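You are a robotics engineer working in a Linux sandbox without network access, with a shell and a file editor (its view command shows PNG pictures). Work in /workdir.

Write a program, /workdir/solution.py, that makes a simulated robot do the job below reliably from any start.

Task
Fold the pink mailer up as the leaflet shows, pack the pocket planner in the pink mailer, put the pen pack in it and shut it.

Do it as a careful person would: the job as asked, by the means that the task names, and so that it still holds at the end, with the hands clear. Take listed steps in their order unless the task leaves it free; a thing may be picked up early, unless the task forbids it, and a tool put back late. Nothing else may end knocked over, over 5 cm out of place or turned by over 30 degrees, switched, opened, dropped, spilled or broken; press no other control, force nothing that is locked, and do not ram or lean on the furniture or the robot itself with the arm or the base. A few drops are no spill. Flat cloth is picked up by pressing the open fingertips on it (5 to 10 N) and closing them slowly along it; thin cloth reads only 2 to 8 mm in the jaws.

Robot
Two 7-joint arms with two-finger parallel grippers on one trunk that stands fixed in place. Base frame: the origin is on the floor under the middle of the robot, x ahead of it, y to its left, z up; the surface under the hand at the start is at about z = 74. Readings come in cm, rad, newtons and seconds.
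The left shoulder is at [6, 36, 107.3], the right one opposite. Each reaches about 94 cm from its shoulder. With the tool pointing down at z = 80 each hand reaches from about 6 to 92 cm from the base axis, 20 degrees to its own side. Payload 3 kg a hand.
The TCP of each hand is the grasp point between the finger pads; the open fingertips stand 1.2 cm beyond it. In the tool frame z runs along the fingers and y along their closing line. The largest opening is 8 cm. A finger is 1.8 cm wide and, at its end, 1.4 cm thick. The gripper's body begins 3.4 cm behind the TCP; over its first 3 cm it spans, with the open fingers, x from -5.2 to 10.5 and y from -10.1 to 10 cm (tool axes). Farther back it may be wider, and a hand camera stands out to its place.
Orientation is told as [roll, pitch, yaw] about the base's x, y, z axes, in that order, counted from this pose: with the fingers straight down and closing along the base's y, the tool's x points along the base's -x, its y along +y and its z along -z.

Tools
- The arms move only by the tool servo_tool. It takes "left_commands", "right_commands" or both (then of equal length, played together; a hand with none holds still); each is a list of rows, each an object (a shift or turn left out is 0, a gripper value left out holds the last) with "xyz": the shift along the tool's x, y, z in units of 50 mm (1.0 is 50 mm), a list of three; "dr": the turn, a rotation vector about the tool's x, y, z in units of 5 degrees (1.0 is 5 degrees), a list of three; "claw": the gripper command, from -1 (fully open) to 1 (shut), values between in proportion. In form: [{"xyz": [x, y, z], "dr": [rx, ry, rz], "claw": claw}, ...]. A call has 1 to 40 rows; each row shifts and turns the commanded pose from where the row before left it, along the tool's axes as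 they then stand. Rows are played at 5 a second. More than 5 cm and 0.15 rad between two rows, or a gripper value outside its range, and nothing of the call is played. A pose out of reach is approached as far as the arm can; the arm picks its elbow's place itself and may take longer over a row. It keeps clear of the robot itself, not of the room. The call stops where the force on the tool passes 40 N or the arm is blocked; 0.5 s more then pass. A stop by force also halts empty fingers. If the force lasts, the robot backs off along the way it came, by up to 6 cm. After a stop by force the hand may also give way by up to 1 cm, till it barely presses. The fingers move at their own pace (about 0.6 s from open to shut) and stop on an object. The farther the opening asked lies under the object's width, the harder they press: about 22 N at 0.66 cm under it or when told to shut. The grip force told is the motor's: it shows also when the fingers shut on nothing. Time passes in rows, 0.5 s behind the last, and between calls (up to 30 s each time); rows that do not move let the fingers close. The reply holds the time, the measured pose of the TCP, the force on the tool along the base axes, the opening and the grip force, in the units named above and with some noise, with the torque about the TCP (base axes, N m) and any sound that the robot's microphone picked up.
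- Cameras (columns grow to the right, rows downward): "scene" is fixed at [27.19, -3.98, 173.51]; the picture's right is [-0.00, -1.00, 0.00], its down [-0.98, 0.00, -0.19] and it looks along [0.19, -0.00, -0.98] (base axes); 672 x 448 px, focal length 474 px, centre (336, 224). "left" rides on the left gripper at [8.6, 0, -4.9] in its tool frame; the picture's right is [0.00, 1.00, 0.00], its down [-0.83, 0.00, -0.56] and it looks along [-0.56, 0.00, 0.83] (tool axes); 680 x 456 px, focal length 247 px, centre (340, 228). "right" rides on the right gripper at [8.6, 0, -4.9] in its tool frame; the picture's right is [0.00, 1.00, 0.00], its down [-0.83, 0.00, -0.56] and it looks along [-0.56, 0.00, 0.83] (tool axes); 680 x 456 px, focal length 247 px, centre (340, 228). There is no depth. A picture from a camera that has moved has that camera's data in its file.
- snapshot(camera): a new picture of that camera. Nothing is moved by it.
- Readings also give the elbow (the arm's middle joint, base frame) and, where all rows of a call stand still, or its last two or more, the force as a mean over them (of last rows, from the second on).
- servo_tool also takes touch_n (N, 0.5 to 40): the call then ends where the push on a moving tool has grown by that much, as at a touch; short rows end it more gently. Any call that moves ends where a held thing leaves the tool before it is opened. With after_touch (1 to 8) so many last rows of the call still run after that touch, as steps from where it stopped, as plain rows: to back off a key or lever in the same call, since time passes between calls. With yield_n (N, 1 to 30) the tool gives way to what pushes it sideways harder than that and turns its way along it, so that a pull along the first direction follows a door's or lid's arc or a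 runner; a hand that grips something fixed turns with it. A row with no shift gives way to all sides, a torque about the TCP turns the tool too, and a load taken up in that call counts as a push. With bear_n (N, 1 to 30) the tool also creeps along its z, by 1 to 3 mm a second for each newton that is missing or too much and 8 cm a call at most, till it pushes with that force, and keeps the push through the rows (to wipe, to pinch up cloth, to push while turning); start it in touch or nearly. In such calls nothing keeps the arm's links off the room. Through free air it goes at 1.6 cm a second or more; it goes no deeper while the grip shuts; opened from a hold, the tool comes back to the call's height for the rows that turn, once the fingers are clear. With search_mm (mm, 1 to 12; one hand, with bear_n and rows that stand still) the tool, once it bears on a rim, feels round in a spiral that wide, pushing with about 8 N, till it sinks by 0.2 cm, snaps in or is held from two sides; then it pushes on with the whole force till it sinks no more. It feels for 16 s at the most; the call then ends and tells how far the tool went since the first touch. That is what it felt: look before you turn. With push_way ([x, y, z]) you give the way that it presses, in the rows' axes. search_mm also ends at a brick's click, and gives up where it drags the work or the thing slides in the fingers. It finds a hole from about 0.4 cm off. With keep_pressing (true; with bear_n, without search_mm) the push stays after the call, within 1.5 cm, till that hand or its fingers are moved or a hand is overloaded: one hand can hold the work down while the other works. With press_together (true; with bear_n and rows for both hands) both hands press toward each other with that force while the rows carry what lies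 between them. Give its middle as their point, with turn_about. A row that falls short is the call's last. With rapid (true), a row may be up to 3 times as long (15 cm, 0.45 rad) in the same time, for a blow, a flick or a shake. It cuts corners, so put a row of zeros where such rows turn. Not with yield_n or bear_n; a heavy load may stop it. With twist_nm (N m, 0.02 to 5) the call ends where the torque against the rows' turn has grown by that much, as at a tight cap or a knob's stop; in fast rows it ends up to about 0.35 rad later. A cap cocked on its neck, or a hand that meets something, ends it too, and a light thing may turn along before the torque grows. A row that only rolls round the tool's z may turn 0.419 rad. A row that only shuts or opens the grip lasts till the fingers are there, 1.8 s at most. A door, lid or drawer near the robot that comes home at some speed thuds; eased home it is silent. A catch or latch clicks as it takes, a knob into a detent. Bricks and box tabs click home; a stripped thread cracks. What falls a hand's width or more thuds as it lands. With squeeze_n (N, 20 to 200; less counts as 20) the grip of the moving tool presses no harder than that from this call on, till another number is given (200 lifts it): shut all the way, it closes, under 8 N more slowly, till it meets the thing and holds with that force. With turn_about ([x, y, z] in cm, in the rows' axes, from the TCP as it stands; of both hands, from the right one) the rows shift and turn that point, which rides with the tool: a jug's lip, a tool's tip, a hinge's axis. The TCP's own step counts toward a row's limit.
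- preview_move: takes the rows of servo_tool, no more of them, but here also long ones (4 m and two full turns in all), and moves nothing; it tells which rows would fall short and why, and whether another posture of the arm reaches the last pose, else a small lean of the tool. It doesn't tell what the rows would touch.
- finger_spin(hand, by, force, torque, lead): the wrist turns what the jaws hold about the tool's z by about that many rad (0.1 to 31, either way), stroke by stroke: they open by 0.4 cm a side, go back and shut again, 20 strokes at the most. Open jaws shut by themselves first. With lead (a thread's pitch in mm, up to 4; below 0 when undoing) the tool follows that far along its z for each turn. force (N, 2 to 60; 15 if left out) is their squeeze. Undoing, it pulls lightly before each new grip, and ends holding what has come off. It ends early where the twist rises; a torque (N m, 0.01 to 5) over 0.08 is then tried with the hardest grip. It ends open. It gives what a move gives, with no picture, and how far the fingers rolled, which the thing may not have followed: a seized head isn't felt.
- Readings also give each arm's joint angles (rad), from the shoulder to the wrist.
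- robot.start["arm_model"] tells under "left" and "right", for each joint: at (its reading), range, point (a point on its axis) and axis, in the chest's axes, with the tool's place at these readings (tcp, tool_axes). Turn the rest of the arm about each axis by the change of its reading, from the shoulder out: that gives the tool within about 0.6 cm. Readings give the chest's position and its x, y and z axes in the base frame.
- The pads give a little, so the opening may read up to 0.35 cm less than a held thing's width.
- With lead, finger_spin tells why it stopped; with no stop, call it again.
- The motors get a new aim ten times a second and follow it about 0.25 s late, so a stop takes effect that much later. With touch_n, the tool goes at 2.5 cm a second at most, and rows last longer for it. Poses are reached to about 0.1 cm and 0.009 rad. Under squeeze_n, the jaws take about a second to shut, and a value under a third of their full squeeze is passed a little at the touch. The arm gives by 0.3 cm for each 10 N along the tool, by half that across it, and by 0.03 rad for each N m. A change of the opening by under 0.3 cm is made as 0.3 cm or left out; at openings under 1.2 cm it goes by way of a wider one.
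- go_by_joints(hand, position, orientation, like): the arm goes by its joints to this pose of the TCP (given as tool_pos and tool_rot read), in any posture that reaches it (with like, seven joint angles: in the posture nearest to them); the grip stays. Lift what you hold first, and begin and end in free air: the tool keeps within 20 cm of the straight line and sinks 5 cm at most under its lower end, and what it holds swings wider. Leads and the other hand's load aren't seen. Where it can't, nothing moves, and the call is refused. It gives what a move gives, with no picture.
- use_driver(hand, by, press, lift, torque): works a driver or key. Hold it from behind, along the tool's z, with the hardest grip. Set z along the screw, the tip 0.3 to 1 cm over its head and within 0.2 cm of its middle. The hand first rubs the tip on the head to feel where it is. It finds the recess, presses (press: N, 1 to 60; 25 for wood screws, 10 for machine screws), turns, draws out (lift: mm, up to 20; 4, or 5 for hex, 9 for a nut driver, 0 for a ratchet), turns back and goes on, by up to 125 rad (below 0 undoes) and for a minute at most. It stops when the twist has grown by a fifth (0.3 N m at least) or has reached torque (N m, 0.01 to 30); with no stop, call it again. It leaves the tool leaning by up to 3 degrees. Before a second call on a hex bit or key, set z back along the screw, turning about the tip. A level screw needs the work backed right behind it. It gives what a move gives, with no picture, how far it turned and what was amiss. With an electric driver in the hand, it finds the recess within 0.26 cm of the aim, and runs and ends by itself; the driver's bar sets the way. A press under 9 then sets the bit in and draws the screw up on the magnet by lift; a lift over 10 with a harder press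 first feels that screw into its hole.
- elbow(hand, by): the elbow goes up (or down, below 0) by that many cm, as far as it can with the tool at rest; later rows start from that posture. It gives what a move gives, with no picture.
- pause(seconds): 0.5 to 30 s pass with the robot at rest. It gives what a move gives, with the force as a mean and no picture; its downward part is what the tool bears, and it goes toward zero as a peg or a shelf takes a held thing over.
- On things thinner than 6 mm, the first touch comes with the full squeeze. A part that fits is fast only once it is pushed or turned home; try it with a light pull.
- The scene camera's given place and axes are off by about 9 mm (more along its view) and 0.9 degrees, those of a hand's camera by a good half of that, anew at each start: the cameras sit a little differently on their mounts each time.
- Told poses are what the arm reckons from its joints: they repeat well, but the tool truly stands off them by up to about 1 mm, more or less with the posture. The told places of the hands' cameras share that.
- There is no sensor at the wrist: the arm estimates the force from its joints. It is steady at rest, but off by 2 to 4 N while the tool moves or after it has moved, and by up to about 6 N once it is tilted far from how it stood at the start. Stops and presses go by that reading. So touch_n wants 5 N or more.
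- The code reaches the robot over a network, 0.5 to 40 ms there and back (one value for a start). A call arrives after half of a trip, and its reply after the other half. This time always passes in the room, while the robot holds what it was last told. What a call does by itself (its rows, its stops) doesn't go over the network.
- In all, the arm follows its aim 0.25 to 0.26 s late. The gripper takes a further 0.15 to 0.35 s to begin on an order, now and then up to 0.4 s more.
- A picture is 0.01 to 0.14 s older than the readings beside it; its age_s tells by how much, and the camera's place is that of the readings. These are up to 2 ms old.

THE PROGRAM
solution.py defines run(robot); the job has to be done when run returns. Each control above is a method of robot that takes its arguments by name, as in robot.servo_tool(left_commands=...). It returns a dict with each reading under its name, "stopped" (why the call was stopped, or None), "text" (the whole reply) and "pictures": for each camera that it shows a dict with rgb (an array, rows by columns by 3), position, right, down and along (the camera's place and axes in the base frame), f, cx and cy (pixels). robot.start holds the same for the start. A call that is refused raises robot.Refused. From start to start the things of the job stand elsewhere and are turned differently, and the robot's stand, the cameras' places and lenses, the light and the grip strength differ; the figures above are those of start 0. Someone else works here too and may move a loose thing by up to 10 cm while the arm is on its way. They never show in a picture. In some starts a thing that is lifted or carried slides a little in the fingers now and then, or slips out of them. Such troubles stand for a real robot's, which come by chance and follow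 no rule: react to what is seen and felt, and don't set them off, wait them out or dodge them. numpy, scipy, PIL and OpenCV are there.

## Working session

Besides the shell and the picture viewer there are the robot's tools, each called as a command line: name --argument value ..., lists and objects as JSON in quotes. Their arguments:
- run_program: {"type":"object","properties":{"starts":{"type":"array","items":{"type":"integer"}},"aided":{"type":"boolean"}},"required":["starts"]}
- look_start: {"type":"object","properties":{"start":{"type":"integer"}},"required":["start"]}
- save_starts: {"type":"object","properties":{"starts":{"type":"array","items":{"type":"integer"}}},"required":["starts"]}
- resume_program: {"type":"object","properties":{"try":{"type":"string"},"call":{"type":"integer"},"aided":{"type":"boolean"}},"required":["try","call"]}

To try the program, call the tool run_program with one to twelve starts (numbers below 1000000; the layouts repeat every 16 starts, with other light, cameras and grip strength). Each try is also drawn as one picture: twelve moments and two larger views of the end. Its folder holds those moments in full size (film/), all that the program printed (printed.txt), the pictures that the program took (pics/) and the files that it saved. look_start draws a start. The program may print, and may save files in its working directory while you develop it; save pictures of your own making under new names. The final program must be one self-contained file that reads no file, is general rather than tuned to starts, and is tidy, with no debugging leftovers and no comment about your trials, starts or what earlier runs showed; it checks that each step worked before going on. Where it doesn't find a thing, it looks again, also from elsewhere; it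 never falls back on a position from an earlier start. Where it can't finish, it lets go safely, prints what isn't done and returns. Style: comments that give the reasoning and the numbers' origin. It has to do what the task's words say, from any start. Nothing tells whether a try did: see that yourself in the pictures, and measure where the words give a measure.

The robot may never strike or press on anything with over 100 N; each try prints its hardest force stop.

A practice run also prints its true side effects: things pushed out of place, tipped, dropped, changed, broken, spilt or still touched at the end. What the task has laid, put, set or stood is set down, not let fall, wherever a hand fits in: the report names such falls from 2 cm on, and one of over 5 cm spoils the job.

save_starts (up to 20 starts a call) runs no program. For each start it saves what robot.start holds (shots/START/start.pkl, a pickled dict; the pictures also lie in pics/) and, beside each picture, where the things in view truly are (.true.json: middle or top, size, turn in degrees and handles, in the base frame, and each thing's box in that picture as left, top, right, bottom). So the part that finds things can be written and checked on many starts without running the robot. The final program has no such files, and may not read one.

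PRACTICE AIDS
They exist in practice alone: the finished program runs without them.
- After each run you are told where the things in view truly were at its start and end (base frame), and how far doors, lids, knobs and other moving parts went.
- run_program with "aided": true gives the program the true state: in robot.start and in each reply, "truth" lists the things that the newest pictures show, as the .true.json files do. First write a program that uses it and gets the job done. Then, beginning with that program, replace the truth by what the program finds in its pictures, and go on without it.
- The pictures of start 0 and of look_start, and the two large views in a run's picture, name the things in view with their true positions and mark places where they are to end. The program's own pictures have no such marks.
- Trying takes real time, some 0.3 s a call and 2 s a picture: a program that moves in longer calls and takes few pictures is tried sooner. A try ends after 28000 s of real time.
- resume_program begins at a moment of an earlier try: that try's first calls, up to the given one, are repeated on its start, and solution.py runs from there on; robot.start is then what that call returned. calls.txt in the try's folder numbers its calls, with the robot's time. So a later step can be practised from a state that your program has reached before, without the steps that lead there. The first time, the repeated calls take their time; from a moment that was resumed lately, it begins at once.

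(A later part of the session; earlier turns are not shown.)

```bash
cd /workdir; cat st1.py st2.py
```

```text
def press(b, h, F, p, az, lean, gap, force=20, lean_az=None, high=8):
    R = ori(az, lean, lean_az); p = V(p[0], p[1], BOARD + .9 * abs(sd(lean)))
    b.go({h: [F(p + V(0, 0, high), R, gap), F(p + V(0, 0, .8), R)]})
    b.go({h: [F(p - V(0, 0, force / 25), R)]}, step=.4)
def release(b, h, up=8):
    p, R = b.cmd[h]
    b.go({h: [(p + V(0, 0, 1.5), R, None), (p + V(0, 0, up), R, None)]}, step=2)
def lift_edge(b, h, E, r, lean=12, bite=.4, top=55, say=None):
    """E: origin on the hinge, the panel reaches out along -y to r. Ends with the panel at 50 degrees on the finger."""
    g = 6.5; w = g / 2 + .7
    A = V(-.9, -w, 0); B = V(-.9, w, 0)
    def P(x, a, rr): return V(x, -rr * cd(a), rr * sd(a))
    def Q(lean, roll, yaw): return Rz(yaw) @ Ry(-roll) @ ori(-90, lean)
    def finger(pt): 
        p, R = b.pose(h); return E.local(p + R @ (pt + V(0, 0, TIP)))
    R = Q(-lean, -4, 6); rr = r - bite; out = P(w, 0, r + .6)
    b.go({h: [E(out + V(0, 0, 3), R, g, A), E(out + V(0, 0, .5), R, g, A)]})
    b.go({h: [E(out + V(0, 0, -.1), R, g, A), E(P(w, 0, rr) + V(0, 0, -.05), R, g, A)]}, step=.25, say=say)
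    b.go({h: [E(P(w, 8 * t, rr), Q(-lean, -4 + 5 * t, 6), g, A) for t in (.25, .5, .75, 1)]}, say=say)
    at = finger(A); sag = V(0, 0, rr * sd(8) - at[2])
    edge = np.hypot(at[1], at[2]) - .18
    if say is not None: print(' edge %.2f' % (edge - r), end='')
    a1 = np.degrees(.95 / r); roll = 4
    rr = edge - bite + .1
    b.go({h: [E(P(w, a1, rr) + sag, Q(-lean, roll, y), g, A) for y in (6, 3, 1, -1)]}, say=say)
    way = []
    for a in span(a1, top, 2.5):
        u = np.interp(a, [30, 50], [1, 0])
        way.append(E(P(-w, a, rr - .15 + np.interp(a, [25, 45], [0, bite - .1])) + sag * u, Q(np.interp(a, [20, 55], [-lean, 40]), roll * u, np.interp(a, [a1, a1 + 6], [-2, -6]) * u), g, B - V(0, 0, .55)))
    b.go({h: way}, turn=.09, say=say)
def wall_way(E, a0, a1, r=4.8):
    way = []
    for a in span(a0, a1, 5):
        way.append(E(V(0, -r * cd(a) - .15 * sd(a), .15 + r * sd(a) - .15 * cd(a)), ori(-90, 40), None, FRONT))
    return way
def cage(b, F, yaw0, site, turn, end=None, z=.12, step=.7):
    """One stroke. site: where the pivot is turned; returns the turn made"""
    pivot = V(0, 4.5, 0); best = None
    for s in (1, -1):
        P = [V(-s * 14.6, -7.2, 0), V(s * 8.85, 22.7, 0)]
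        for L, R in (P, P[::-1]):
            psi = wrap(yaw0 + np.degrees(np.arctan2(*(L - R)[1::-1])) - 90)
            if not -68 <= psi <= 45: continue
            t = np.clip(psi + turn, -68, 45) - psi
            score = abs(t) - .05 * abs(psi + t + 10)
            if best is None or score > best[0]: best = (score, t, L, R)
    _, t, L, R = best
    def at(p, a): G = Frame((p[0], p[1], 74), Rz(yaw0 + a)); return G.sub(-pivot)
    az = {h: min((0, 180), key=lambda a: max(abs(twist(h, *G(q, ori(a))[:2])) for G in (F, at(site, t / 2), at(site, t)))) for h, q in (('left', L), ('right', R))}
    def both(Gs, z, out=0): return {h: [G(q + out * np.sign(q) + V(0, 0, z), ori(az[h]), 0) for G in Gs] for h, q in (('left', L), ('right', R))}
    b.travel(both([F], 12)); b.go(both([F], .8)); b.go(both([F], z), step=.4, say='down')
    b.go(both([at(site, 0)], z), step=step, ok=True, say='slid')
    Gs = [at(site, a) for a in span(0, t, 5)]
    if end is not None and abs(t - turn) < 1: Gs.append(at(end, t))
    b.go(both(Gs, z), step=step, ok=True, say='turned')
    b.go(both(Gs[-1:], .4, 1), step=.5); b.go(both(Gs[-1:], 12, 1))
    return t
def front_wall(b, F):
    E = F.sub((0, -5.4, 0))
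    b.travel({'left': [F((0, -20, 15), ori(-90))], 'right': [F((0, 10, 15), ori(90))]})
    press(b, 'right', F, (0, 2.5), 90, 22, 6, 25)
    b.snap('left')
    for i in range(4):
        lift_edge(b, 'left', E, 5.75); b.say('lift')
        if b.ang()['F'] > 30: break
        b.go({'left': [E((0, -7, 6), ori(-90))]})
    b.go({'left': wall_way(E, 60, 125)}, say='over')
    b.pause(3)
    b.go({'left': wall_way(E, 120, 65) + [E((0, -6, 9), ori(-90, 20))]}, say='front')
    release(b, 'right')
def swing(G, B, A, short=0, gap=None, out=0):
    K = Frame(G.pt((0, 5.4, .145)), G.M @ Rx(-B)).sub((0, short - 5.4, -.145))
    return grip(K, gap, out, A, 13, 2.5)
def back_wall(b, F, A0=75):
    G = F.mirror(-1)
    b.travel({'right': [F((3, 25, 15), ori(90))], 'left': [swing(G, 0, A0, 0, 4, 8)]})
    b.go({'left': [swing(G, 0, A0, 0, 4)]})
    b.go({'left': [swing(G, 0, A0, 0, 0)]}, hold=3, say='pinch')
    press(b, 'right', F, (1, 20.7), 90, 25, 6, 22)
    K = [(0, A0, 0), (10, 75, .3), (25, 70, .35), (45, 45, .3), (65, 10, .25), (95, -20, .25)]
    b.go({'left': [swing(G, *q) for q in blend(K, 5)]}, say='95')
    b.go({'right': [F((1, 21.5, 3), ori(90, 25)), F((1, 45, 14), ori(90, 20))]}, say='free')
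    b.go({'left': [swing(G, *q) for q in blend([(95, -20, .25), (115, -10, .3), (137, -5, .35)], 5)]}, say='137')
    b.pause(8)
    b.go({'left': [swing(G, *q) for q in blend([(137, -5, .35), (100, 0, .1), (80, 15, 0), (40, 55, 0), (0, 90, 0)], 5)]}, say='back')
def carry(b, h, F, to, yaw):
    p, R = b.cmd[h]; K = Frame((*to, 74), Rz(yaw)); yaw0 = azimuth(F.M[:, 0]); turn = wrap(yaw - yaw0); way = []
    for t in span(0, 1, .2):
        N = Frame(F.o + (K.o - F.o) * t, Rz(yaw0 + turn * t))
        way.append((N.pt(F.local(p) + V(0, 0, .4)), N.M @ F.M.T @ R, None))
    b.go({h: way + [(K.pt(F.local(p)), way[-1][1], None)]}, step=2.5)
    b.F = K; b.yaw = yaw; b.say('carried')
    return K
def handover(b, to, G):
    """hand 'to' takes the front wall on the -x side of G; the other lets go"""
    other = H[to == 'left']
    b.travel({to: [grip(G, 2.5, 16)]}); b.wing_out(to)
    b.go({to: [grip(G, 2.5)]})
    b.go({to: [grip(G, 0)]}, hold=2)
    p, R = b.cmd[other]
    b.go({other: [(p, R, 2.5)]}, hold=1)
    b.go({other: [(p - 6 * R[:, 2], R, None), (G.pt((18, -5, 16)), R, None)]}, say='handed')
```

```bash
cd /workdir; cat st3.py st4.py e17.py e25.py e30.py
```

```text
def grip(G, gap=None, out=0, wall=90, lean=25, z=3.25):
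    """holder on the front wall, on the -x side of G"""
    W = Frame(G.pt((-5, -5.4, .145)), G.M @ Rx(90 - wall)); R = ori(180, lean)
    return W(V(0, 0, z) - out * R[:, 2], R, gap)
INNER = V(0, 4.7, 0)
def ear_way(G, s, y0, a0, a1, lean=0, r=3.7, z=2.6, up=0):
    """s = -1: front ear, +1: back ear"""
    way = []
    for e in span(a0, a1, 7.5):
        u, n = V(cd(e), -s * sd(e), 0), V(-sd(e), -s * cd(e), 0)
        way.append(G(V(8.48, y0, z + up) + r * u - (.145 + .7 * abs(sd(e)) + .9 * abs(cd(e))) * n, ori(-90, lean), 8, INNER))
    return way
def front_ear(b, h, G, top=160):
    b.travel({h: ear_way(G, -1, -5.4, -15, -15, up=10) + ear_way(G, -1, -5.4, -15, -15)})
    b.go({h: ear_way(G, -1, -5.4, -15, top)}, say='fe')
    b.pause(4)
    b.go({h: ear_way(G, -1, -5.4, top, 65) + ear_way(G, -1, -5.4, 65, 65, up=7)}, say='fe back')
def back_ear(b, h, G, top=160):
    def fork(e, out=0, side=0):
        R = ori(-.6 * e, np.interp(e, [25, 65], [35, 17])); u, n = V(cd(e), -sd(e), 0), V(-sd(e), -cd(e), 0)
        return G(V(8.48, 6.4, 3.2) + 3.6 * u + side * n - out * R[:, 2], R, 4)
    b.travel({h: [fork(0, 12)]}); b.wing_out(h)
    b.go({h: [fork(0)]}, say='fork')
    b.go({h: [fork(e, 0, 1.85) for e in span(0, 85, 7)]}, say='be1')
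    b.go({h: [fork(e, 0, 1.85) for e in span(80, 50, 7)] + [fork(45), fork(45, 7)]}, say='be1 back')
    b.go({h: ear_way(G, 1, 6.3, 25, 25, 20, 4, up=6)}, hold=2)
    b.go({h: ear_way(G, 1, 6.3, 25, 25, 20, 4) + ear_way(G, 1, 6.1, 30, top, 20)}, say='be2')
    b.pause(4)
    b.go({h: ear_way(G, 1, 6.1, top, 65, 20) + ear_way(G, 1, 6.1, 65, 65, 20, up=7)}, say='be back')
def chain(O, phi, r):
    """point r along the inner wall's outer face"""
    d = lambda a: V(cd(a), 0, sd(a))
    return V(8.82, 0, .145) + 5.9 * d(O) + .67 * d(O + phi / 2) + r * d(O + phi) + .145 * d(O + phi - 90)
def side_wall(b, ho, h, G, far=14.7):
    def rolled(a): return Frame(G.pt((-far, 0, 0)), G.M @ Ry(-a)).sub((far, 0, 0))
    def finger(K, p, lean, gap, edge): return K(p, ori(-90 + .5 * max(lean - 10, 0), lean, 0), gap, V(0, gap / 2 + 1.4 * edge, 0))
    roll = np.degrees(7 / (21.07 + far)); K = rolled(roll); e = G.local(K.pt((21.07, 0, 0)))
    b.travel({h: [finger(G, e + V(2.5, 0, 9), 35, 0, 1)]}); b.wing_out(h)
    b.go({ho: [grip(K)], h: [finger(G, e + V(2.5, 0, 5), 35, 0, 1)]}, say='rolled')
    b.go({h: [finger(G, e + V(1.5, 0, -2.2), 35, 0, 1), finger(G, e + V(-.9, 0, -2.2), 35, 0, 1)]}, step=1, say='under')
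    Q = blend([(roll, 5, 0), (roll / 2, 25, 8), (0, 50, 20), (0, 75, 35)], 5)
    b.go({ho: [grip(rolled(a)) for a, O, phi in Q], h: [finger(rolled(a), chain(O, phi, 4.4), np.interp(O, [40, 75], [35, 10]), 0, 1) for a, O, phi in Q]}, say='raised')
    b.go({h: [finger(G, chain(O, phi, 4.4), lean, gap, 1) for O, phi, lean, gap in blend([(75, 35, 10, 0), (90, 50, 0, 6), (90, 90, 0, 7)], 5)]}, say='level')
    if h == 'right': b.wing_out(h, touching=True)
    way = []
    for beta in span(0, 60, 7.5):
        p = chain(90, 90 + beta, np.interp(beta, [0, 30, 60], [3.4, 4.2, 3.7]))
        way.append(finger(G, p, 0, np.interp(beta, [0, 45, 60], [7, 10.3 - p[0], 9.8 - p[0]]) if beta > 0 else 7, 0))
    b.go({h: way[:5]}, step=.5, say='30'); b.go({h: way[5:]}, step=.5, say='60')
    latch(b, h, G)
def latch(b, h, G):
    def at(x, z, g=None, tw=0): return G((x, 0, z), ori(-90 + tw), g)
    heard = 0
    def go(way, name, **kw):
        nonlocal heard
        b.go({h: way}, say=name, ok=True, **kw); heard += b.last['text'].count('click')
    def depth(): return G.local(b.tip(h))[2]
    go([at(7.9, 2.8, 3.6), at(7.9, 2.7, 3), at(7.9, 2.6, 2.3)], 'near', step=.3, hold=1)
    def bear_down(x, deep):
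        go([at(x, 2.3, 2.3), at(x, .9)], 'press', step=.3, hold=10)
        for k in range(4):
            if depth() < deep: break
            go([at(x - .5, .85), at(x + .5, .85, None, 5), at(x - .5, .85), at(x + .5, .85, None, -5)] * 2 + [at(x, .9)], 'rock', step=.35, hold=8)
        go([at(x, 2.2)], 'unload', step=.4)
    for i in range(4):
        bear_down(7.9, 1.8)
        for x, gap in ((8.7, 1.0), (8.48, .5), (8.7, 1.0), (8.48, .5)):
            go([at(8.48, 2.2, 1.5), at(x, 2.6, gap)], 'pinch', step=.2, hold=3)
            go([at(x, 2.4, gap), at(x, .7 if gap > .9 else 1)] * 2, 'cycle', step=.5)
            if heard >= 2: break
        go([at(8.48, 2.3)], 'unload')
        if heard >= 2: break
    go([at(8.48, 2.3, 2.3)], 'open', hold=2)
    bear_down(8.48, 1.62)
    go([at(8.5, 9)], 'up')
    b.travel({h: [G((16, 0, 14), ori(-90))]})
def nudge(b, h, G, y=3):
    R = ori(0, 25)
    b.travel({h: [G((15, 3, 18), R, 0), G((15, 16, 19), R), G((6, 16, 19), R)]})
    b.go({h: [G((6, y, 19), R)]}, step=1.5, say='nudged')
    b.go({h: [G((6, 12, 19), R)]}, step=.6, say='eased')
    b.go({h: [G((18, 12, 19), R)]})
def item_frame(b, name):
    t = b.T[name]; return Frame(t["centre"], Rz(t['yaw']))
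def pick(b, I, width, s, lean):
    """grip s from the middle, camera looking along the item's long part"""
    R = ori(0, lean, 180); tip = V(-s, 0, -.1)
    I = min((I, I.sub(turn=180)), key=lambda K: abs(twist('right', *K(tip, R)[:2]) - 0))
    b.travel({'right': [I(tip + V(0, 0, 12), R, min(8, width + 2.2))]})
    b.go({'right': [I(tip + V(0, 0, 2), R), I(tip, R)]}, step=2)
    b.go({'right': [I(tip, R, 0)]}, hold=4, say='gripped')
    b.go({'right': [I(tip + V(0, 0, 2), R), I(tip + V(0, 0, 20), R)]}, step=2.5, say='lifted')
    def held(F, c, Ri, gap=None): return F(V(*c) + Ri @ tip, Ri @ R, gap)
    return held
def pack_planner(b, F, I, x=-1):
    held = pick(b, I, 5.6, -1, 0); Ri = Rz(-90)
    b.travel({'right': [held(F, (x - 12, -3, 20), Ri), held(F, (x, -3, 12), Ri)]}); b.wing_out('right')
    b.go({'right': [held(F, (x, -2, 7.6), Ri)]}, say='over')
    b.go({'right': [held(F, (x, .75, 7.4), Ri)]}, step=.5, say='back')
    b.go({'right': [held(F, (x, .7, 3), Ri), held(F, (x, .6, 1.9), Ri)]}, step=.7, say='down')
    b.go({'right': [held(F, (x, .6, 1.9), Ri, 6.6)]}, hold=3, say='open', ok=True)
    b.go({'right': [held(F, (x, .4, 8), Ri), held(F, (x - 6, -5, 16), Ri)]}, step=2, say='out')
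def pack_pens(b, F, I, xp=-1):
    held = pick(b, I, 4.2, 4, 11); G = F.mirror(-1)
    Ri = np.diag([-1., 1, 1]) @ Ry(33) @ Rx(35) @ np.diag([1., -1, 1]) @ Rx(0)
    Ri = Ry(-33) @ Rx(35) @ Rz(180)
    c = V(xp - 1.7, -.8, 5.2); up = Ri @ Ry(-11)[:, 2]
    b.travel({'right': [held(F, c + 14 * up + V(-6, 0, 3), Ri), held(F, c + 8 * up + V(0, 1, 1), Ri)]})
    b.go({'right': [held(F, c + 3 * up + V(0, 0, 1), Ri), held(F, c, Ri)]}, step=1, say='in')
    b.go({'right': [held(F, c, Ri, 5.2)]}, hold=4, say='open', ok=True)
    b.go({'right': [held(F, c + 3 * up + V(0, 0, 1), Ri), held(F, c + 14 * up, Ri)]}, step=2, say='out')
def let_go(b, h, G):
    p, R = b.cmd[h]
    b.go({h: [(p, R, 2.5)]}, hold=1, ok=True)
    b.go({h: [(p - 6 * R[:, 2], R, None), (G.pt((20, -7, 16)), R, None)]}, say='let go')
def take_wall(b, h, G):
    b.travel({h: [grip(G, 3, 16)]}); b.wing_out(h)
    b.go({h: [grip(G, 3)]})
    b.go({h: [grip(G, 0)]}, hold=2, say='holding')
RIDGE = V(0, 5.4, 16.53)
def fold_tuck(b, h, G, top=122, r=3.6):
    def at(T, up=0):
        u, n = V(0, -sd(T), cd(T)), V(0, cd(T), sd(T))
        return G(RIDGE + V(4, 0, up) + r * u + .145 * n + V(0, 0, 0), ori(-90), 0, FRONT * -1)
    b.travel({h: [at(-25, 8)]}); b.wing_out(h)
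    b.go({h: [at(-25)]})
    b.go({h: [at(T) for T in span(-20, top, 7.5)]}, say='tuck')
    b.pause(3)
    b.go({h: [at(T) for T in span(top, 45, 7.5)] + [at(45, 6)]}, say='tuck back')
def side(G, p, gap, pt=(0, 0, 0), lean=65): return G(p, ori(0, lean), gap, pt)
def fold_wing(b, h, G, top=160, r=3.6, z=12.2):
    hinge = V(7.67, 5.4, z)
    def push(W, out=0):
        u, n = V(cd(W), -sd(W), 0), V(sd(W), cd(W), 0)
        edge = 1.4 if W < 90 else 0
        return side(G, hinge + r * u + .145 * n + V(.38 + out, np.interp(W, [80, 100], [1.4, 0]) + 3, 0), 6)
    b.travel({h: [push(-25, 8)]})
    b.go({h: [push(-25)]}, say='behind')
    b.go({h: [push(W) for W in span(-20, 120, 7.5)]}, say='wing 120')
    way = []
    for W in span(120, top, 5):
        d = 2.9; front = 5.4 - d * sd(W) + .145 * cd(W); back = 5.55; x = 7.67 + d * cd(W) + .145 * sd(W) + .38
        way.append(side(G, V(x, (front + back) / 2, z), back - front))
    b.go({h: way[:1]}, hold=2, say='pinch'); b.go({h: way}, hold=2, say='wing', ok=True)
    b.pause(4); b.say()
    b.go({h: [side(G, V(x, 4, z), 6)]}, hold=2, ok=True)
    b.go({h: [side(G, V(9, 3, z), 6), side(G, V(14, 4, z + 2), 6)]}, step=1.5, say='wing back')
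def main(b):
    F = b.overview()
    for i in range(4):
        cage(b, F, b.yaw, (56, 18), wrap(178 - b.yaw), (54, 18)); F = b.overview(V(54,18,0)); print(F.o, b.yaw)
        if abs(wrap(b.yaw - 178)) < 6: break
    front_wall(b, F); F = b.frame()
    b.travel({'right':[F((0,25,15),ori(90))],'left':[F((0,-10,15),ori(0))]}); b.snap('left'); F = b.frame()
    back_wall(b, F)
    b.snap('left'); b.say('end')
def main(b):
    F = b.F = Frame((55, 15, 74), Rz(90)); b.yaw = 90
    F = carry(b, 'left', F, (55, 15), 97)
    for s, ho, h in ((1, 'right', 'left'), (-1, 'left', 'right')):
        G = F.mirror(s); handover(b, ho, G); back_ear(b, h, G); front_ear(b, h, G)
    for s, ho, h in ((1, 'right', 'left'), (-1, 'left', 'right')):
        G = F.mirror(s); handover(b, ho, G)
        if s == 1: nudge(b, h, G)
        side_wall(b, ho, h, G, 14.7 if s == 1 else 8.97)
    b.snap('right'); b.say('end')
def main(b):
    F = b.F = Frame((55, 15, 74), Rz(97)); b.yaw = 97
    let_go(b, 'left', F)
    b.travel({'right': [(V(58, -26, 100), ori(-90, 25), 8)]}); b.snap('right')
    I, J = item_frame(b, 'pocket planner'), item_frame(b, 'pen pack')
    pack_planner(b, F, I); b.snap('right'); F = b.frame()
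    pack_pens(b, F, J, F.local(b.T['pocket planner']['centre'])[0]); b.snap('right'); b.say()
    for n in ('pocket planner', 'pen pack'): print(n, F.local(b.T[n]['centre']), b.T[n]['yaw'] - b.yaw, b.T[n]['tilt'])
```

```bash
cd /workdir; cat t9.py; echo ------; cat mysim.py; echo -----; cat last.sh; cat o2.py | head -60
```

```text
import mysim,sys
for f in ('lib','st1','st2','st3','st4',sys.argv[1]): exec(open(f+'.py').read())
F=Frame((55,15,74),Rz(97))
A={'front wall':(90,68),'back wall':(89,70)}
for n in ('left','right'): A.update({n+' front ear':90,n+' back ear':90,n+' outer wall':(90,52),n+' wall top':(89,55),n+' inner wall':(90,55)})
IT={'pocket planner':((54.4,-24.8,74.86),(10,5.6,1.7),-108,.05),'pen pack':((63.6,-28.1,74.86),(11,4.2,1.7),-113,.03)}
if len(sys.argv)>2: IT={'pocket planner':(F.pt((-1,0,1.16)),(10,5.6,1.7),7,.05),'pen pack':(F.pt((-2,0,2.88)),(11,4.2,1.7),97,.03)}
S=mysim.Sim(c=(55,15),yaw=97,ang=A,items=IT,hands={'left':grip(F.mirror(-1),.27),'right':F((-16,0,14),ori(-90),3)})
run(S)
pickle.dump(S.log,open('v/log.pkl','wb'))
if len(sys.argv)>3: S.sheet(eval(sys.argv[3]),views=((-40,25),))
------
"""Own rough stand-in (floating hands, hinged blank) for planning; calibrated from practice runs."""
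import numpy as np, mujoco, cv2
from scipy.spatial.transform import Rotation as Rot
from scipy.spatial import ConvexHull
import kin
R0 = np.diag([-1., 1., -1.]); T = .29
def mir(p): return [(-x, y) for x, y in p]
def sym(p): return p + mir(p)[::-1]
ear = lambda s: [(8.48, s*5.65), (13.02, s*5.65), (13.42, s*6.05), (13.42, s*9.37), (11.02, s*10.8), (8.48, s*10.97)]
PAN = {'floor': (None, (0, 0), None, sym([(8.82, -5.4), (8.82, 5.4)]), 0),
  'front wall': ('floor', (0, -5.4), (-1, 0), sym([(8.48, -5.4), (8.48, -11.15)]), 17),
  'back wall': ('floor', (0, 5.4), (1, 0), sym([(8.48, 5.4), (8.48, 11.3)]), 17),
  'lid': ('back wall', (0, 11.3), (1, 0), sym([(7.67, 11.3), (7.67, 21.78)]), 15.3),
  'tuck flap': ('lid', (0, 21.78), (1, 0), sym([(7.25, 21.78), (7.25, 24.9), (7, 26), (6.2, 26.8), (5.1, 27.08)]), 14.5)}
for s, n in ((1, 'right'), (-1, 'left')):
    m = (lambda p: p) if s > 0 else mir
    PAN[n + ' front ear'] = ('front wall', (s*8.48, -8.4), (0, -s), m(ear(-1)), 5.4)
    PAN[n + ' back ear'] = ('back wall', (s*8.48, 8.4), (0, -s), m(ear(1)), 5.4)
    PAN[n + ' outer wall'] = ('floor', (s*8.82, 0), (0, -s), m([(8.82, -5.49), (14.72, -5.49), (14.72, 5.49), (8.82, 5.49)]), 10.8)
    PAN[n + ' wall top'] = (n + ' outer wall', (s*14.72, 0), (0, -s), m([(14.72, -5.03), (15.39, -5.03), (15.39, 5.03), (14.72, 5.03)]), 10)
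    PAN[n + ' inner wall'] = (n + ' wall top', (s*15.39, 0), (0, -s), m([(15.39, -5.03), (21.07, -4.77), (21.07, 4.77), (15.39, 5.03)]), 10)
    PAN[n + ' lid wing'] = ('lid', (s*7.67, 16.4), (0, -s), m([(7.67, 11.6), (8.8, 11.87), (9.7, 12.41), (10.6, 13.32), (12.68, 15.95), (12.68, 19.4), (7.67, 21.13)]), 9.6)
def box(x0, x1, y0, y1, h0, h1): return [(x, y, 1.23 - h) for x in (x0, x1) for y in (y0, y1) for h in (h0, h1)]
def cyl(r, h0, h1): return [(r*np.cos(a), r*np.sin(a), 1.23 - h) for a in np.arange(12)*np.pi/6 for h in (h0, h1)]
cube = (np.array([(x, y, z) for x in (-1.4, 1.4) for y in (-1.4, 1.4) for z in (-1.4, 1.4)]) @ Rot.from_euler('y', -34, degrees=True).as_matrix().T + (9.4, 0, -6.1)).tolist()
HAND = {'body': box(-1.9, 1.9, -9.3, 9.3, 4.6, 4.7) + box(-2.1, 2.1, -10.2, 10.2, 5.6, 11) + box(-3.15, 3.15, -3, 3, 12.5, 13.8), 'box': box(-5.2, -2, -1.8, 1.8, 5.7, 9.4), 'cam': cube,
        'rod': box(8, 8.8, -.5, .5, 7.8, 8.6) + box(2.5, 3.3, -.5, .5, 10.8, 11.6), 'wrist': cyl(4.6, 13.8, 30)}
FING = {'tip': box(-.9, .9, 0, 1.4, 0, 1.9), 'mid': box(-.9, .9, .3, 1.4, 1.6, 1.9) + box(-1.05, 1.05, 1.2, 2.65, 3.15, 5)}
def s_(v): return ' '.join('%.6f' % x for x in np.ravel(v))
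class Refused(Exception): pass
class Sim:
    Refused = Refused
    def __init__(s, c=(54, 8), yaw=0, ang={}, mu=.35, muf=1., k=.2, items=None, latch=True, hands={}):
        s.mesh = {}; assets = []; s.k = k; s.latch = latch
        def geom(name, v, extra):
            v = np.array(v, float); s.mesh[name] = v
            assets.append(f'<mesh name="{name}" vertex="{s_(v/100)}"/>')
            return f'<geom name="{name}" type="mesh" mesh="{name}" {extra}/>'
        def body(n):
            par, pv, ax, poly, L = PAN[n]
            v = [(x - pv[0], y - pv[1], z) for x, y in poly for z in (-T/2, T/2)]
            if par is None: x = f'<body name="{n}" gravcomp=".9" pos="{c[0]/100} {c[1]/100} {.74 + T/200}" euler="0 0 {yaw}"><freejoint name="floor"/>'
            else:
                pp = PAN[par][1]; kk = k*L/17
                lim = '-30 100' if 'top' in n or 'inner' in n else '-150 178'
                x = f'<body name="{n}" gravcomp=".9" pos="{(pv[0]-pp[0])/100} {(pv[1]-pp[1])/100} 0"><joint name="{n}" axis="{ax[0]} {ax[1]} 0" stiffness="{kk}" damping="{kk*.08}" armature="1e-4" range="{lim}"/>'
            return x + geom(n, v, f'density="1700" friction="{mu}"') + ''.join(body(q) for q in PAN if PAN[q][0] == n) + '</body>'
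        x = body('floor'); act = ''
        for h in ('left', 'right'):
            x += f'<body name="{h}" gravcomp="1"><inertial pos="0 0 0" mass="2" diaginertia=".02 .02 .02"/>' + ''.join(f'<joint name="{h}{i}" type="slide" axis="{s_(np.eye(3)[i])}" stiffness="{(4500,4500,2600)[i]}" damping="250"/>' for i in range(3))
            x += f'<joint name="{h}b" type="ball" stiffness="33" damping="2"/>' + ''.join(geom(f'{h}:{n}', v, 'friction=".5"') for n, v in HAND.items())
            for sg in (1, -1):
                x += f'<body name="{h}f{sg}" gravcomp="1"><inertial pos="0 0 0" mass=".1" diaginertia="1e-4 1e-4 1e-4"/><joint name="{h}f{sg}" type="slide" axis="0 {sg} 0" range="0 .04" damping="150" armature=".5"/>'
                x += ''.join(geom(f'{h}:{n}{sg}', np.array(v)*(1, sg, 1), f'friction="{muf} .01" condim="4"') for n, v in FING.items()) + '</body>'
                act += f'<position name="{h}f{sg}" joint="{h}f{sg}" kp="6600" forcerange="-22 22"/>'
            x += '</body>'
        s.items = items or {}
        for n, (p, sz, yw, ms) in s.items.items():
            x += f'<body name="{n}" pos="{s_(np.array(p)/100)}" euler="0 0 {yw}"><freejoint name="{n}"/>' + geom(n, [(a*sz[0]/2, b*sz[1]/2, d*sz[2]/2) for a in (-1, 1) for b in (-1, 1) for d in (-1, 1)], f'mass="{ms}" friction="{mu}"') + '</body>'
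        eq = ''.join(f'<joint joint1="{h}f1" joint2="{h}f-1" solref=".005 1"/>' for h in ('left', 'right'))
        eq += ''.join(f'<connect name="{n}" body1="{n} inner wall" body2="floor" anchor="{sg*.059} 0 0" active="false" solref=".01 1"/>' for sg, n in ((1, 'right'), (-1, 'left')))
        ex = ''.join(f'<exclude body1="{h}f1" body2="{h}f-1"/>' for h in ('left', 'right')) + ''.join(f'<exclude body1="{n} inner wall" body2="{n} outer wall"/>' for n in ('left', 'right'))
        xml = f'''<mujoco><option timestep=".002" integrator="implicitfast" cone="elliptic" impratio="10" noslip_iterations="3"><flag multiccd="enable"/></option><default><geom solref=".005 1" solimp=".97 .995 .001"/></default><asset>{"".join(assets)}</asset>
        <worldbody><geom name="table" type="plane" size="2 2 .1" pos="0 0 .74" friction="{mu}"/>{x}</worldbody><actuator>{act}</actuator><equality>{eq}</equality><contact>{ex}</contact></mujoco>'''
        s.m = m = mujoco.MjModel.from_xml_string(xml); s.d = d = mujoco.MjData(m)
        for sg, n in ((1, 'right'), (-1, 'left')): m.eq_data[m.equality(n).id, 3:6] = (sg*.0815, 0, 0)
        s.J = [n for n in PAN if n != 'floor']; s.qa = np.array([m.joint(n).qposadr[0] for n in s.J]); s.soft = np.ones(len(s.J))
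        for n, a in ang.items():
            a, r = a if isinstance(a, tuple) else (a, a)
            i = m.joint(n).qposadr[0]; d.qpos[i] = np.radians(a); m.qpos_spring[i] = np.radians(r)
        s.cmd = {'left': (np.array([55., 30, 105]), R0), 'right': (np.array([55., -25, 105]), R0)}; s.gap = {'left': 8., 'right': 8.}
        s.log = []; s.touch = {}; s.fmax = 0; s.arm = {h: kin.Arm(h) for h in s.cmd}; s.q = {h: s.arm[h].q0 for h in s.cmd}; s.warn = {}
        for h in s.cmd: s.place(h, *s.cmd[h], 8)
        for h, (p, R, g) in hands.items(): s.place(h, p, R, g); s.gap[h] = 0 if g < .5 else g; s.aim(h, p, R); s.q[h] = kin.reach(s.arm[h], h, p, R)
        s.run(20); s.start = s.reply()
    def place(s, h, p, R, gap):
        s.cmd[h] = (p, R); s.gap[h] = gap; s.aim(h, p, R); i = s.m.joint(h + '0').qposadr[0]
        s.d.qpos[i:i+7] = s.m.qpos_spring[i:i+7]; s.d.qpos[i+7:i+9] = gap/200; mujoco.mj_forward(s.m, s.d)
    def aim(s, h, p, R):
        i = s.m.joint(h + '0').qposadr[0]; s.m.qpos_spring[i:i+3] = p/100; s.m.qpos_spring[i+3:i+7] = Rot.from_matrix(R).as_quat(scalar_first=True)
        for sg in (1, -1): s.d.actuator(f'{h}f{sg}').ctrl = (s.gap[h] - (.7 if s.gap[h] < .05 else 0))/200
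    def run(s, n):
        m, d = s.m, s.d
        for _ in range(n):
            mujoco.mj_step(m, d, 10)
            q = np.degrees(d.qpos[s.qa]); r = np.degrees(m.qpos_spring[s.qa]); e = np.maximum(15, 8 + .43*abs(q))
            s.soft += np.where(abs(q - r) > .97*e*s.soft, (.82 - s.soft)*.02/5, 0); e *= s.soft
            m.qpos_spring[s.qa] = np.radians(np.clip(r, q - e, q + e))
            if s.latch:
                for sg, nm in ((1, 'right'), (-1, 'left')):
                    b = d.body(nm + ' inner wall'); f = d.body('floor')
                    p = f.xmat.reshape(3, 3).T @ (b.xpos + b.xmat.reshape(3, 3) @ (sg*.059, 0, 0) - f.xpos)*100
                    if abs(p[0] - sg*8.15) < .25 and abs(p[2]) < .3 and not d.eq_active[m.equality(nm).id]: d.eq_active[m.equality(nm).id] = 1; print('CLICK', nm)
            if round(d.time/.02) % 5 == 0:
                f6 = np.zeros(6)
                for i in range(d.ncon):
                    g = sorted(m.geom(x).name for x in d.contact[i].geom)
                    if ':' in g[0] + g[1] and 'tip' not in g[0] + g[1] or (':' in g[0] and ':' in g[1]):
                        mujoco.mj_contactForce(m, d, i, f6); k = g[0] + '|' + g[1]; s.touch[k] = max(s.touch.get(k, 0), round(float(f6[0]), 1))
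    def ghost(s):
        K = {}
        def worst(k, v): s.warn[k] = min(s.warn.get(k, 99), round(float(v), 1))
        for h in s.cmd:
            s.q[h], e = s.arm[h].ik(*s.cmd[h], s.q[h]); K[h] = s.arm[h].fk(s.q[h])
            if e > .003: worst(h + ' unreached', -e*30)
            m = np.minimum(s.q[h] - s.arm[h].lim[:, 0], s.arm[h].lim[:, 1] - s.q[h])
            if m.min() < .1: worst('%s j%d' % (h, m.argmin() + 1), m.min())
        a, hh, t = kin.clearance(K['left'], K['right'])
        if a < 2.5: worst('arms', a)
        if hh < 2: worst('hands', hh)
        if t < 2: worst('arm-table', t)
    def force(s, h):
        i = s.m.joint(h + '0').qposadr[0]; j = s.m.joint(h + '0').dofadr[0]
        return (s.d.qpos[i:i+3] - s.m.qpos_spring[i:i+3])*(4500, 4500, 2600) + 250*s.d.qvel[j:j+3]
    def pose(s, h): b = s.d.body(h); return b.xpos*100, b.xmat.reshape(3, 3).copy()
    def reply(s, stopped=None):
        d = s.d; r = {'stopped': stopped, 'text': '', 'time_s': d.time, 'pictures': {}}
        for h in s.cmd:
            p, R = s.pose(h)
            r.update({h + '_tool_pos': list(p), h + '_tool_rot': list(Rot.from_matrix(R @ R0).as_euler('xyz')), h + '_wrist_force': list(s.force(h)), h + '_mean force': list(s.force(h)), h + '_finger_gap': float(d.joint(h + 'f1').qpos[0] + d.joint(h + 'f-1').qpos[0])*100, h + '_joint angles': list(s.q[h]), h + '_elbow': list(s.arm[h].fk(s.q[h])[2][3]), h + '_grip_force': abs(float(d.actuator(h + 'f1').force[0]))})
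        t = [{'name': 'pink mailer ' + n, 'now': float(np.degrees(d.qpos[a]))} for n, a in zip(s.J, s.qa)]
        for n in ['floor'] + list(s.items):
            p, R = s.pose(n); t.append({'name': 'pink mailer' if n == 'floor' else n, 'centre': list(p), 'yaw': float(np.degrees(np.arctan2(R[1, 0], R[0, 0]))), 'tilt': round(float(np.degrees(np.arccos(min(1, R[2, 2])))))})
        r['truth'] = t
        if s.touch: r['text'] = 'touch ' + str(s.touch).replace(':', ' ').replace("'", ''); s.touch = {}
        if s.warn: r['text'] += ' WARN ' + str(s.warn).replace(':', '').replace("'", ''); s.warn = {}
        s.log.append(d.qpos.copy())
        return r
    def servo_tool(s, left_commands=None, right_commands=None, touch_n=None, **kw):
        C = {h: c for h, c in (('left', left_commands), ('right', right_commands)) if c}; f0 = {h: s.force(h) for h in C}
        for i in range(len(next(iter(C.values())))):
            st = {h: s.cmd[h] for h in C}
            n = 10 if touch_n is None else max(10, int(max(np.linalg.norm(C[h][i].get('xyz', [0]))*5 for h in C)/2.5*50))
            for j in range(1, n + 1):
                for h in C:
                    row = C[h][i]; p, R = st[h]
                    if 'claw' in row: s.gap[h] = (1 - row['claw'])*4
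                    s.cmd[h] = (p + R @ np.array(row.get('xyz', [0, 0, 0]))*5*j/n, R @ Rot.from_rotvec(np.radians(row.get('dr', [0, 0, 0]))*5*j/n).as_matrix()); s.aim(h, *s.cmd[h])
                s.run(1)
                for h in s.cmd:
                    f = np.linalg.norm(s.force(h))
                    if f > 40 or (touch_n and h in C and np.linalg.norm(s.force(h) - f0[h]) > touch_n):
                        for g in (C if f <= 40 else [h]): s.cmd[g] = s.pose(g); s.aim(g, *s.cmd[g])
                        s.run(25); return s.reply('%s force in row %d (%s)' % ('limit' if f > 40 else 'touch', i + 1, h))
            s.ghost()
        s.run(25); return s.reply()
    def pause(s, seconds): s.run(int(seconds*50)); return s.reply()
    def snapshot(s, camera): return {'pictures': {camera: {}}, 'truth': s.reply()['truth']}
    def save(s): return dict(q=s.d.qpos.copy(), r=s.m.qpos_spring.copy(), eq=s.d.eq_active.copy(), cmd=dict(s.cmd), gap=dict(s.gap), soft=s.soft.copy(), jq=dict(s.q))
    def load(s, z):
        s.d.qpos[:] = z['q']; s.m.qpos_spring[:] = z['r']; s.d.eq_active[:] = z['eq']; s.cmd = dict(z['cmd']); s.gap = dict(z['gap']); s.soft = z['soft'].copy(); s.q = dict(z['jq'])
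        for h in s.cmd: s.aim(h, *s.cmd[h])
        s.run(5); s.start = s.reply()
    def draw(s, q=None, az=-60, el=25, sc=9, size=(400, 300), look=(0, 2, 8), frame=None):
        d = mujoco.MjData(s.m); d.qpos[:] = s.d.qpos if q is None else q; mujoco.mj_kinematics(s.m, d)
        f = d.body('floor'); F = f.xmat.reshape(3, 3); Y = Rot.from_euler('z', np.arctan2(F[1, 0], F[0, 0])).as_matrix(); o = f.xpos*100*(1, 1, 0) + (0, 0, 74) + Y @ look
        a, e = np.radians([az, el]); w = Y @ (np.cos(a)*np.cos(e), np.sin(a)*np.cos(e), np.sin(e)); u = Y @ (-np.sin(a), np.cos(a), 0); M = np.array([u, -np.cross(w, u), w])
        im = np.full((size[1], size[0], 3), 235, np.uint8); zb = np.full(size[::-1], -1e9); X, Yy = np.meshgrid(np.arange(size[0]), np.arange(size[1]))
        for n, v in s.mesh.items():
            b = d.body(s.m.geom(n).bodyid[0]); P = (v @ b.xmat.reshape(3, 3).T + b.xpos*100 - o) @ M.T*sc + (size[0]/2, size[1]/2, 0)
            col = np.array((230, 170, 120) if n.startswith('left:') else (130, 210, 130) if n.startswith('right:') else (60, 200, 220) if n in s.items else (170 + 5*(len(n) % 7), 120 + 9*(len(n) % 7), 245))*(.55 if 'tip' in n else 1)
            hull = ConvexHull(P)
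            for tri, eq in zip(hull.simplices, hull.equations):
                if eq[2] < .02: continue
                mk = np.zeros(zb.shape, np.uint8); cv2.fillConvexPoly(mk, np.round(P[tri, :2]*8).astype(np.int32), 1, shift=3); ii = np.nonzero(mk)
                z = np.clip(-(eq[0]*X[ii] + eq[1]*Yy[ii] + eq[3])/eq[2], P[tri, 2].min(), P[tri, 2].max()); k = z > zb[ii]; ii = (ii[0][k], ii[1][k]); zb[ii] = z[k]
                im[ii] = col*(.5 + .5*abs(eq[:3] @ (.4, -.5, .77)))
        ed = (abs(np.diff(zb, axis=0, prepend=zb[:1])) > 8) | (abs(np.diff(zb, axis=1, prepend=zb[:, :1])) > 8); im[ed] = im[ed]//2
        return im
    def sheet(s, idx, name='v/a.png', views=((-60, 25),), cols=4, **kw):
        ims = [cv2.putText(s.draw(s.log[i], az, el, **kw), str(i), (5, 15), 0, .5, (0, 0, 0)) for i in idx for az, el in views]
        ims += [ims[0]*0]*(-len(ims) % cols)
        cv2.imwrite(name, np.vstack([np.hstack(ims[i:i+cols]) for i in range(0, len(ims), cols)]))
Sim.elbow=kin._elbow
Sim.go_by_joints=kin._gbj
Sim.elbow=kin._elbow2
-----
#!/bin/bash
cd /workdir; d=$(ls -d runs/* | sort -V | tail -1); echo $d; cat $d/printed.txt
from o1 import *
L,W=11,4.2
Hc=hand(W+.8); IP=np.array([(a,c,d) for a in np.linspace(-L/2,L/2,30) for c in(-W/2,0,W/2) for d in(-.85,.85)])
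def parts(x,cam,lid):
    Ri,Rh,tip=pose(x[:8],cam,L); I=IP@Ri.T+x[1:4]; flat=IP@Rz(x[0]).T+x[1:4]
    PL=np.array([[x[8]-2.8,x[8]+2.8,-5.2,5.2,0,2],[-99,99,-99,99,-9,.29]])
    return sdf2(Hc@Rh.T+tip,lid),sdf(I,BOX[:7]).min(),sdf(I,PL).min(),min(5.25-abs(flat[:,1]).max(),8-abs(flat[:,0]).max())
def solve2(cam,m,lid,fix={}):
    def f(x):
        a,c,d,e=parts(x,cam,lid)
        return x[3]-2.85+30*(max(0,m-a.min())+max(0,m-c)+max(0,.2-d)+max(0,m-e)+max(0,abs(x[8]-x[1])-1.8))+.004*(abs(x[4])+abs(x[5])+abs(x[6]))
    bd=[(-42,42),(-3,3),(-2,2),(3,7),(0,45),(0,40),(-45,22) if cam>0 else (-22,45),(1,4),(-2,2)]
    for k,v in fix.items(): bd[k]=v
    r=differential_evolution(f,bd,maxiter=200,popsize=10,seed=1,tol=1e-3,polish=False)
    a,c,d,e=parts(r.x,cam,lid); print(cam,m,lid,'drop %.2f'%(r.x[3]-2.85),'b,x,y,z,pitch,roll,lam,s,xp',np.round(r.x,1),'clear',np.round(a,1),'%.1f low %.1f flat %.1f'%(c,d,e),flush=True)
if __name__=='__main__':
    for a in eval(sys.argv[1]): solve2(*a)
```

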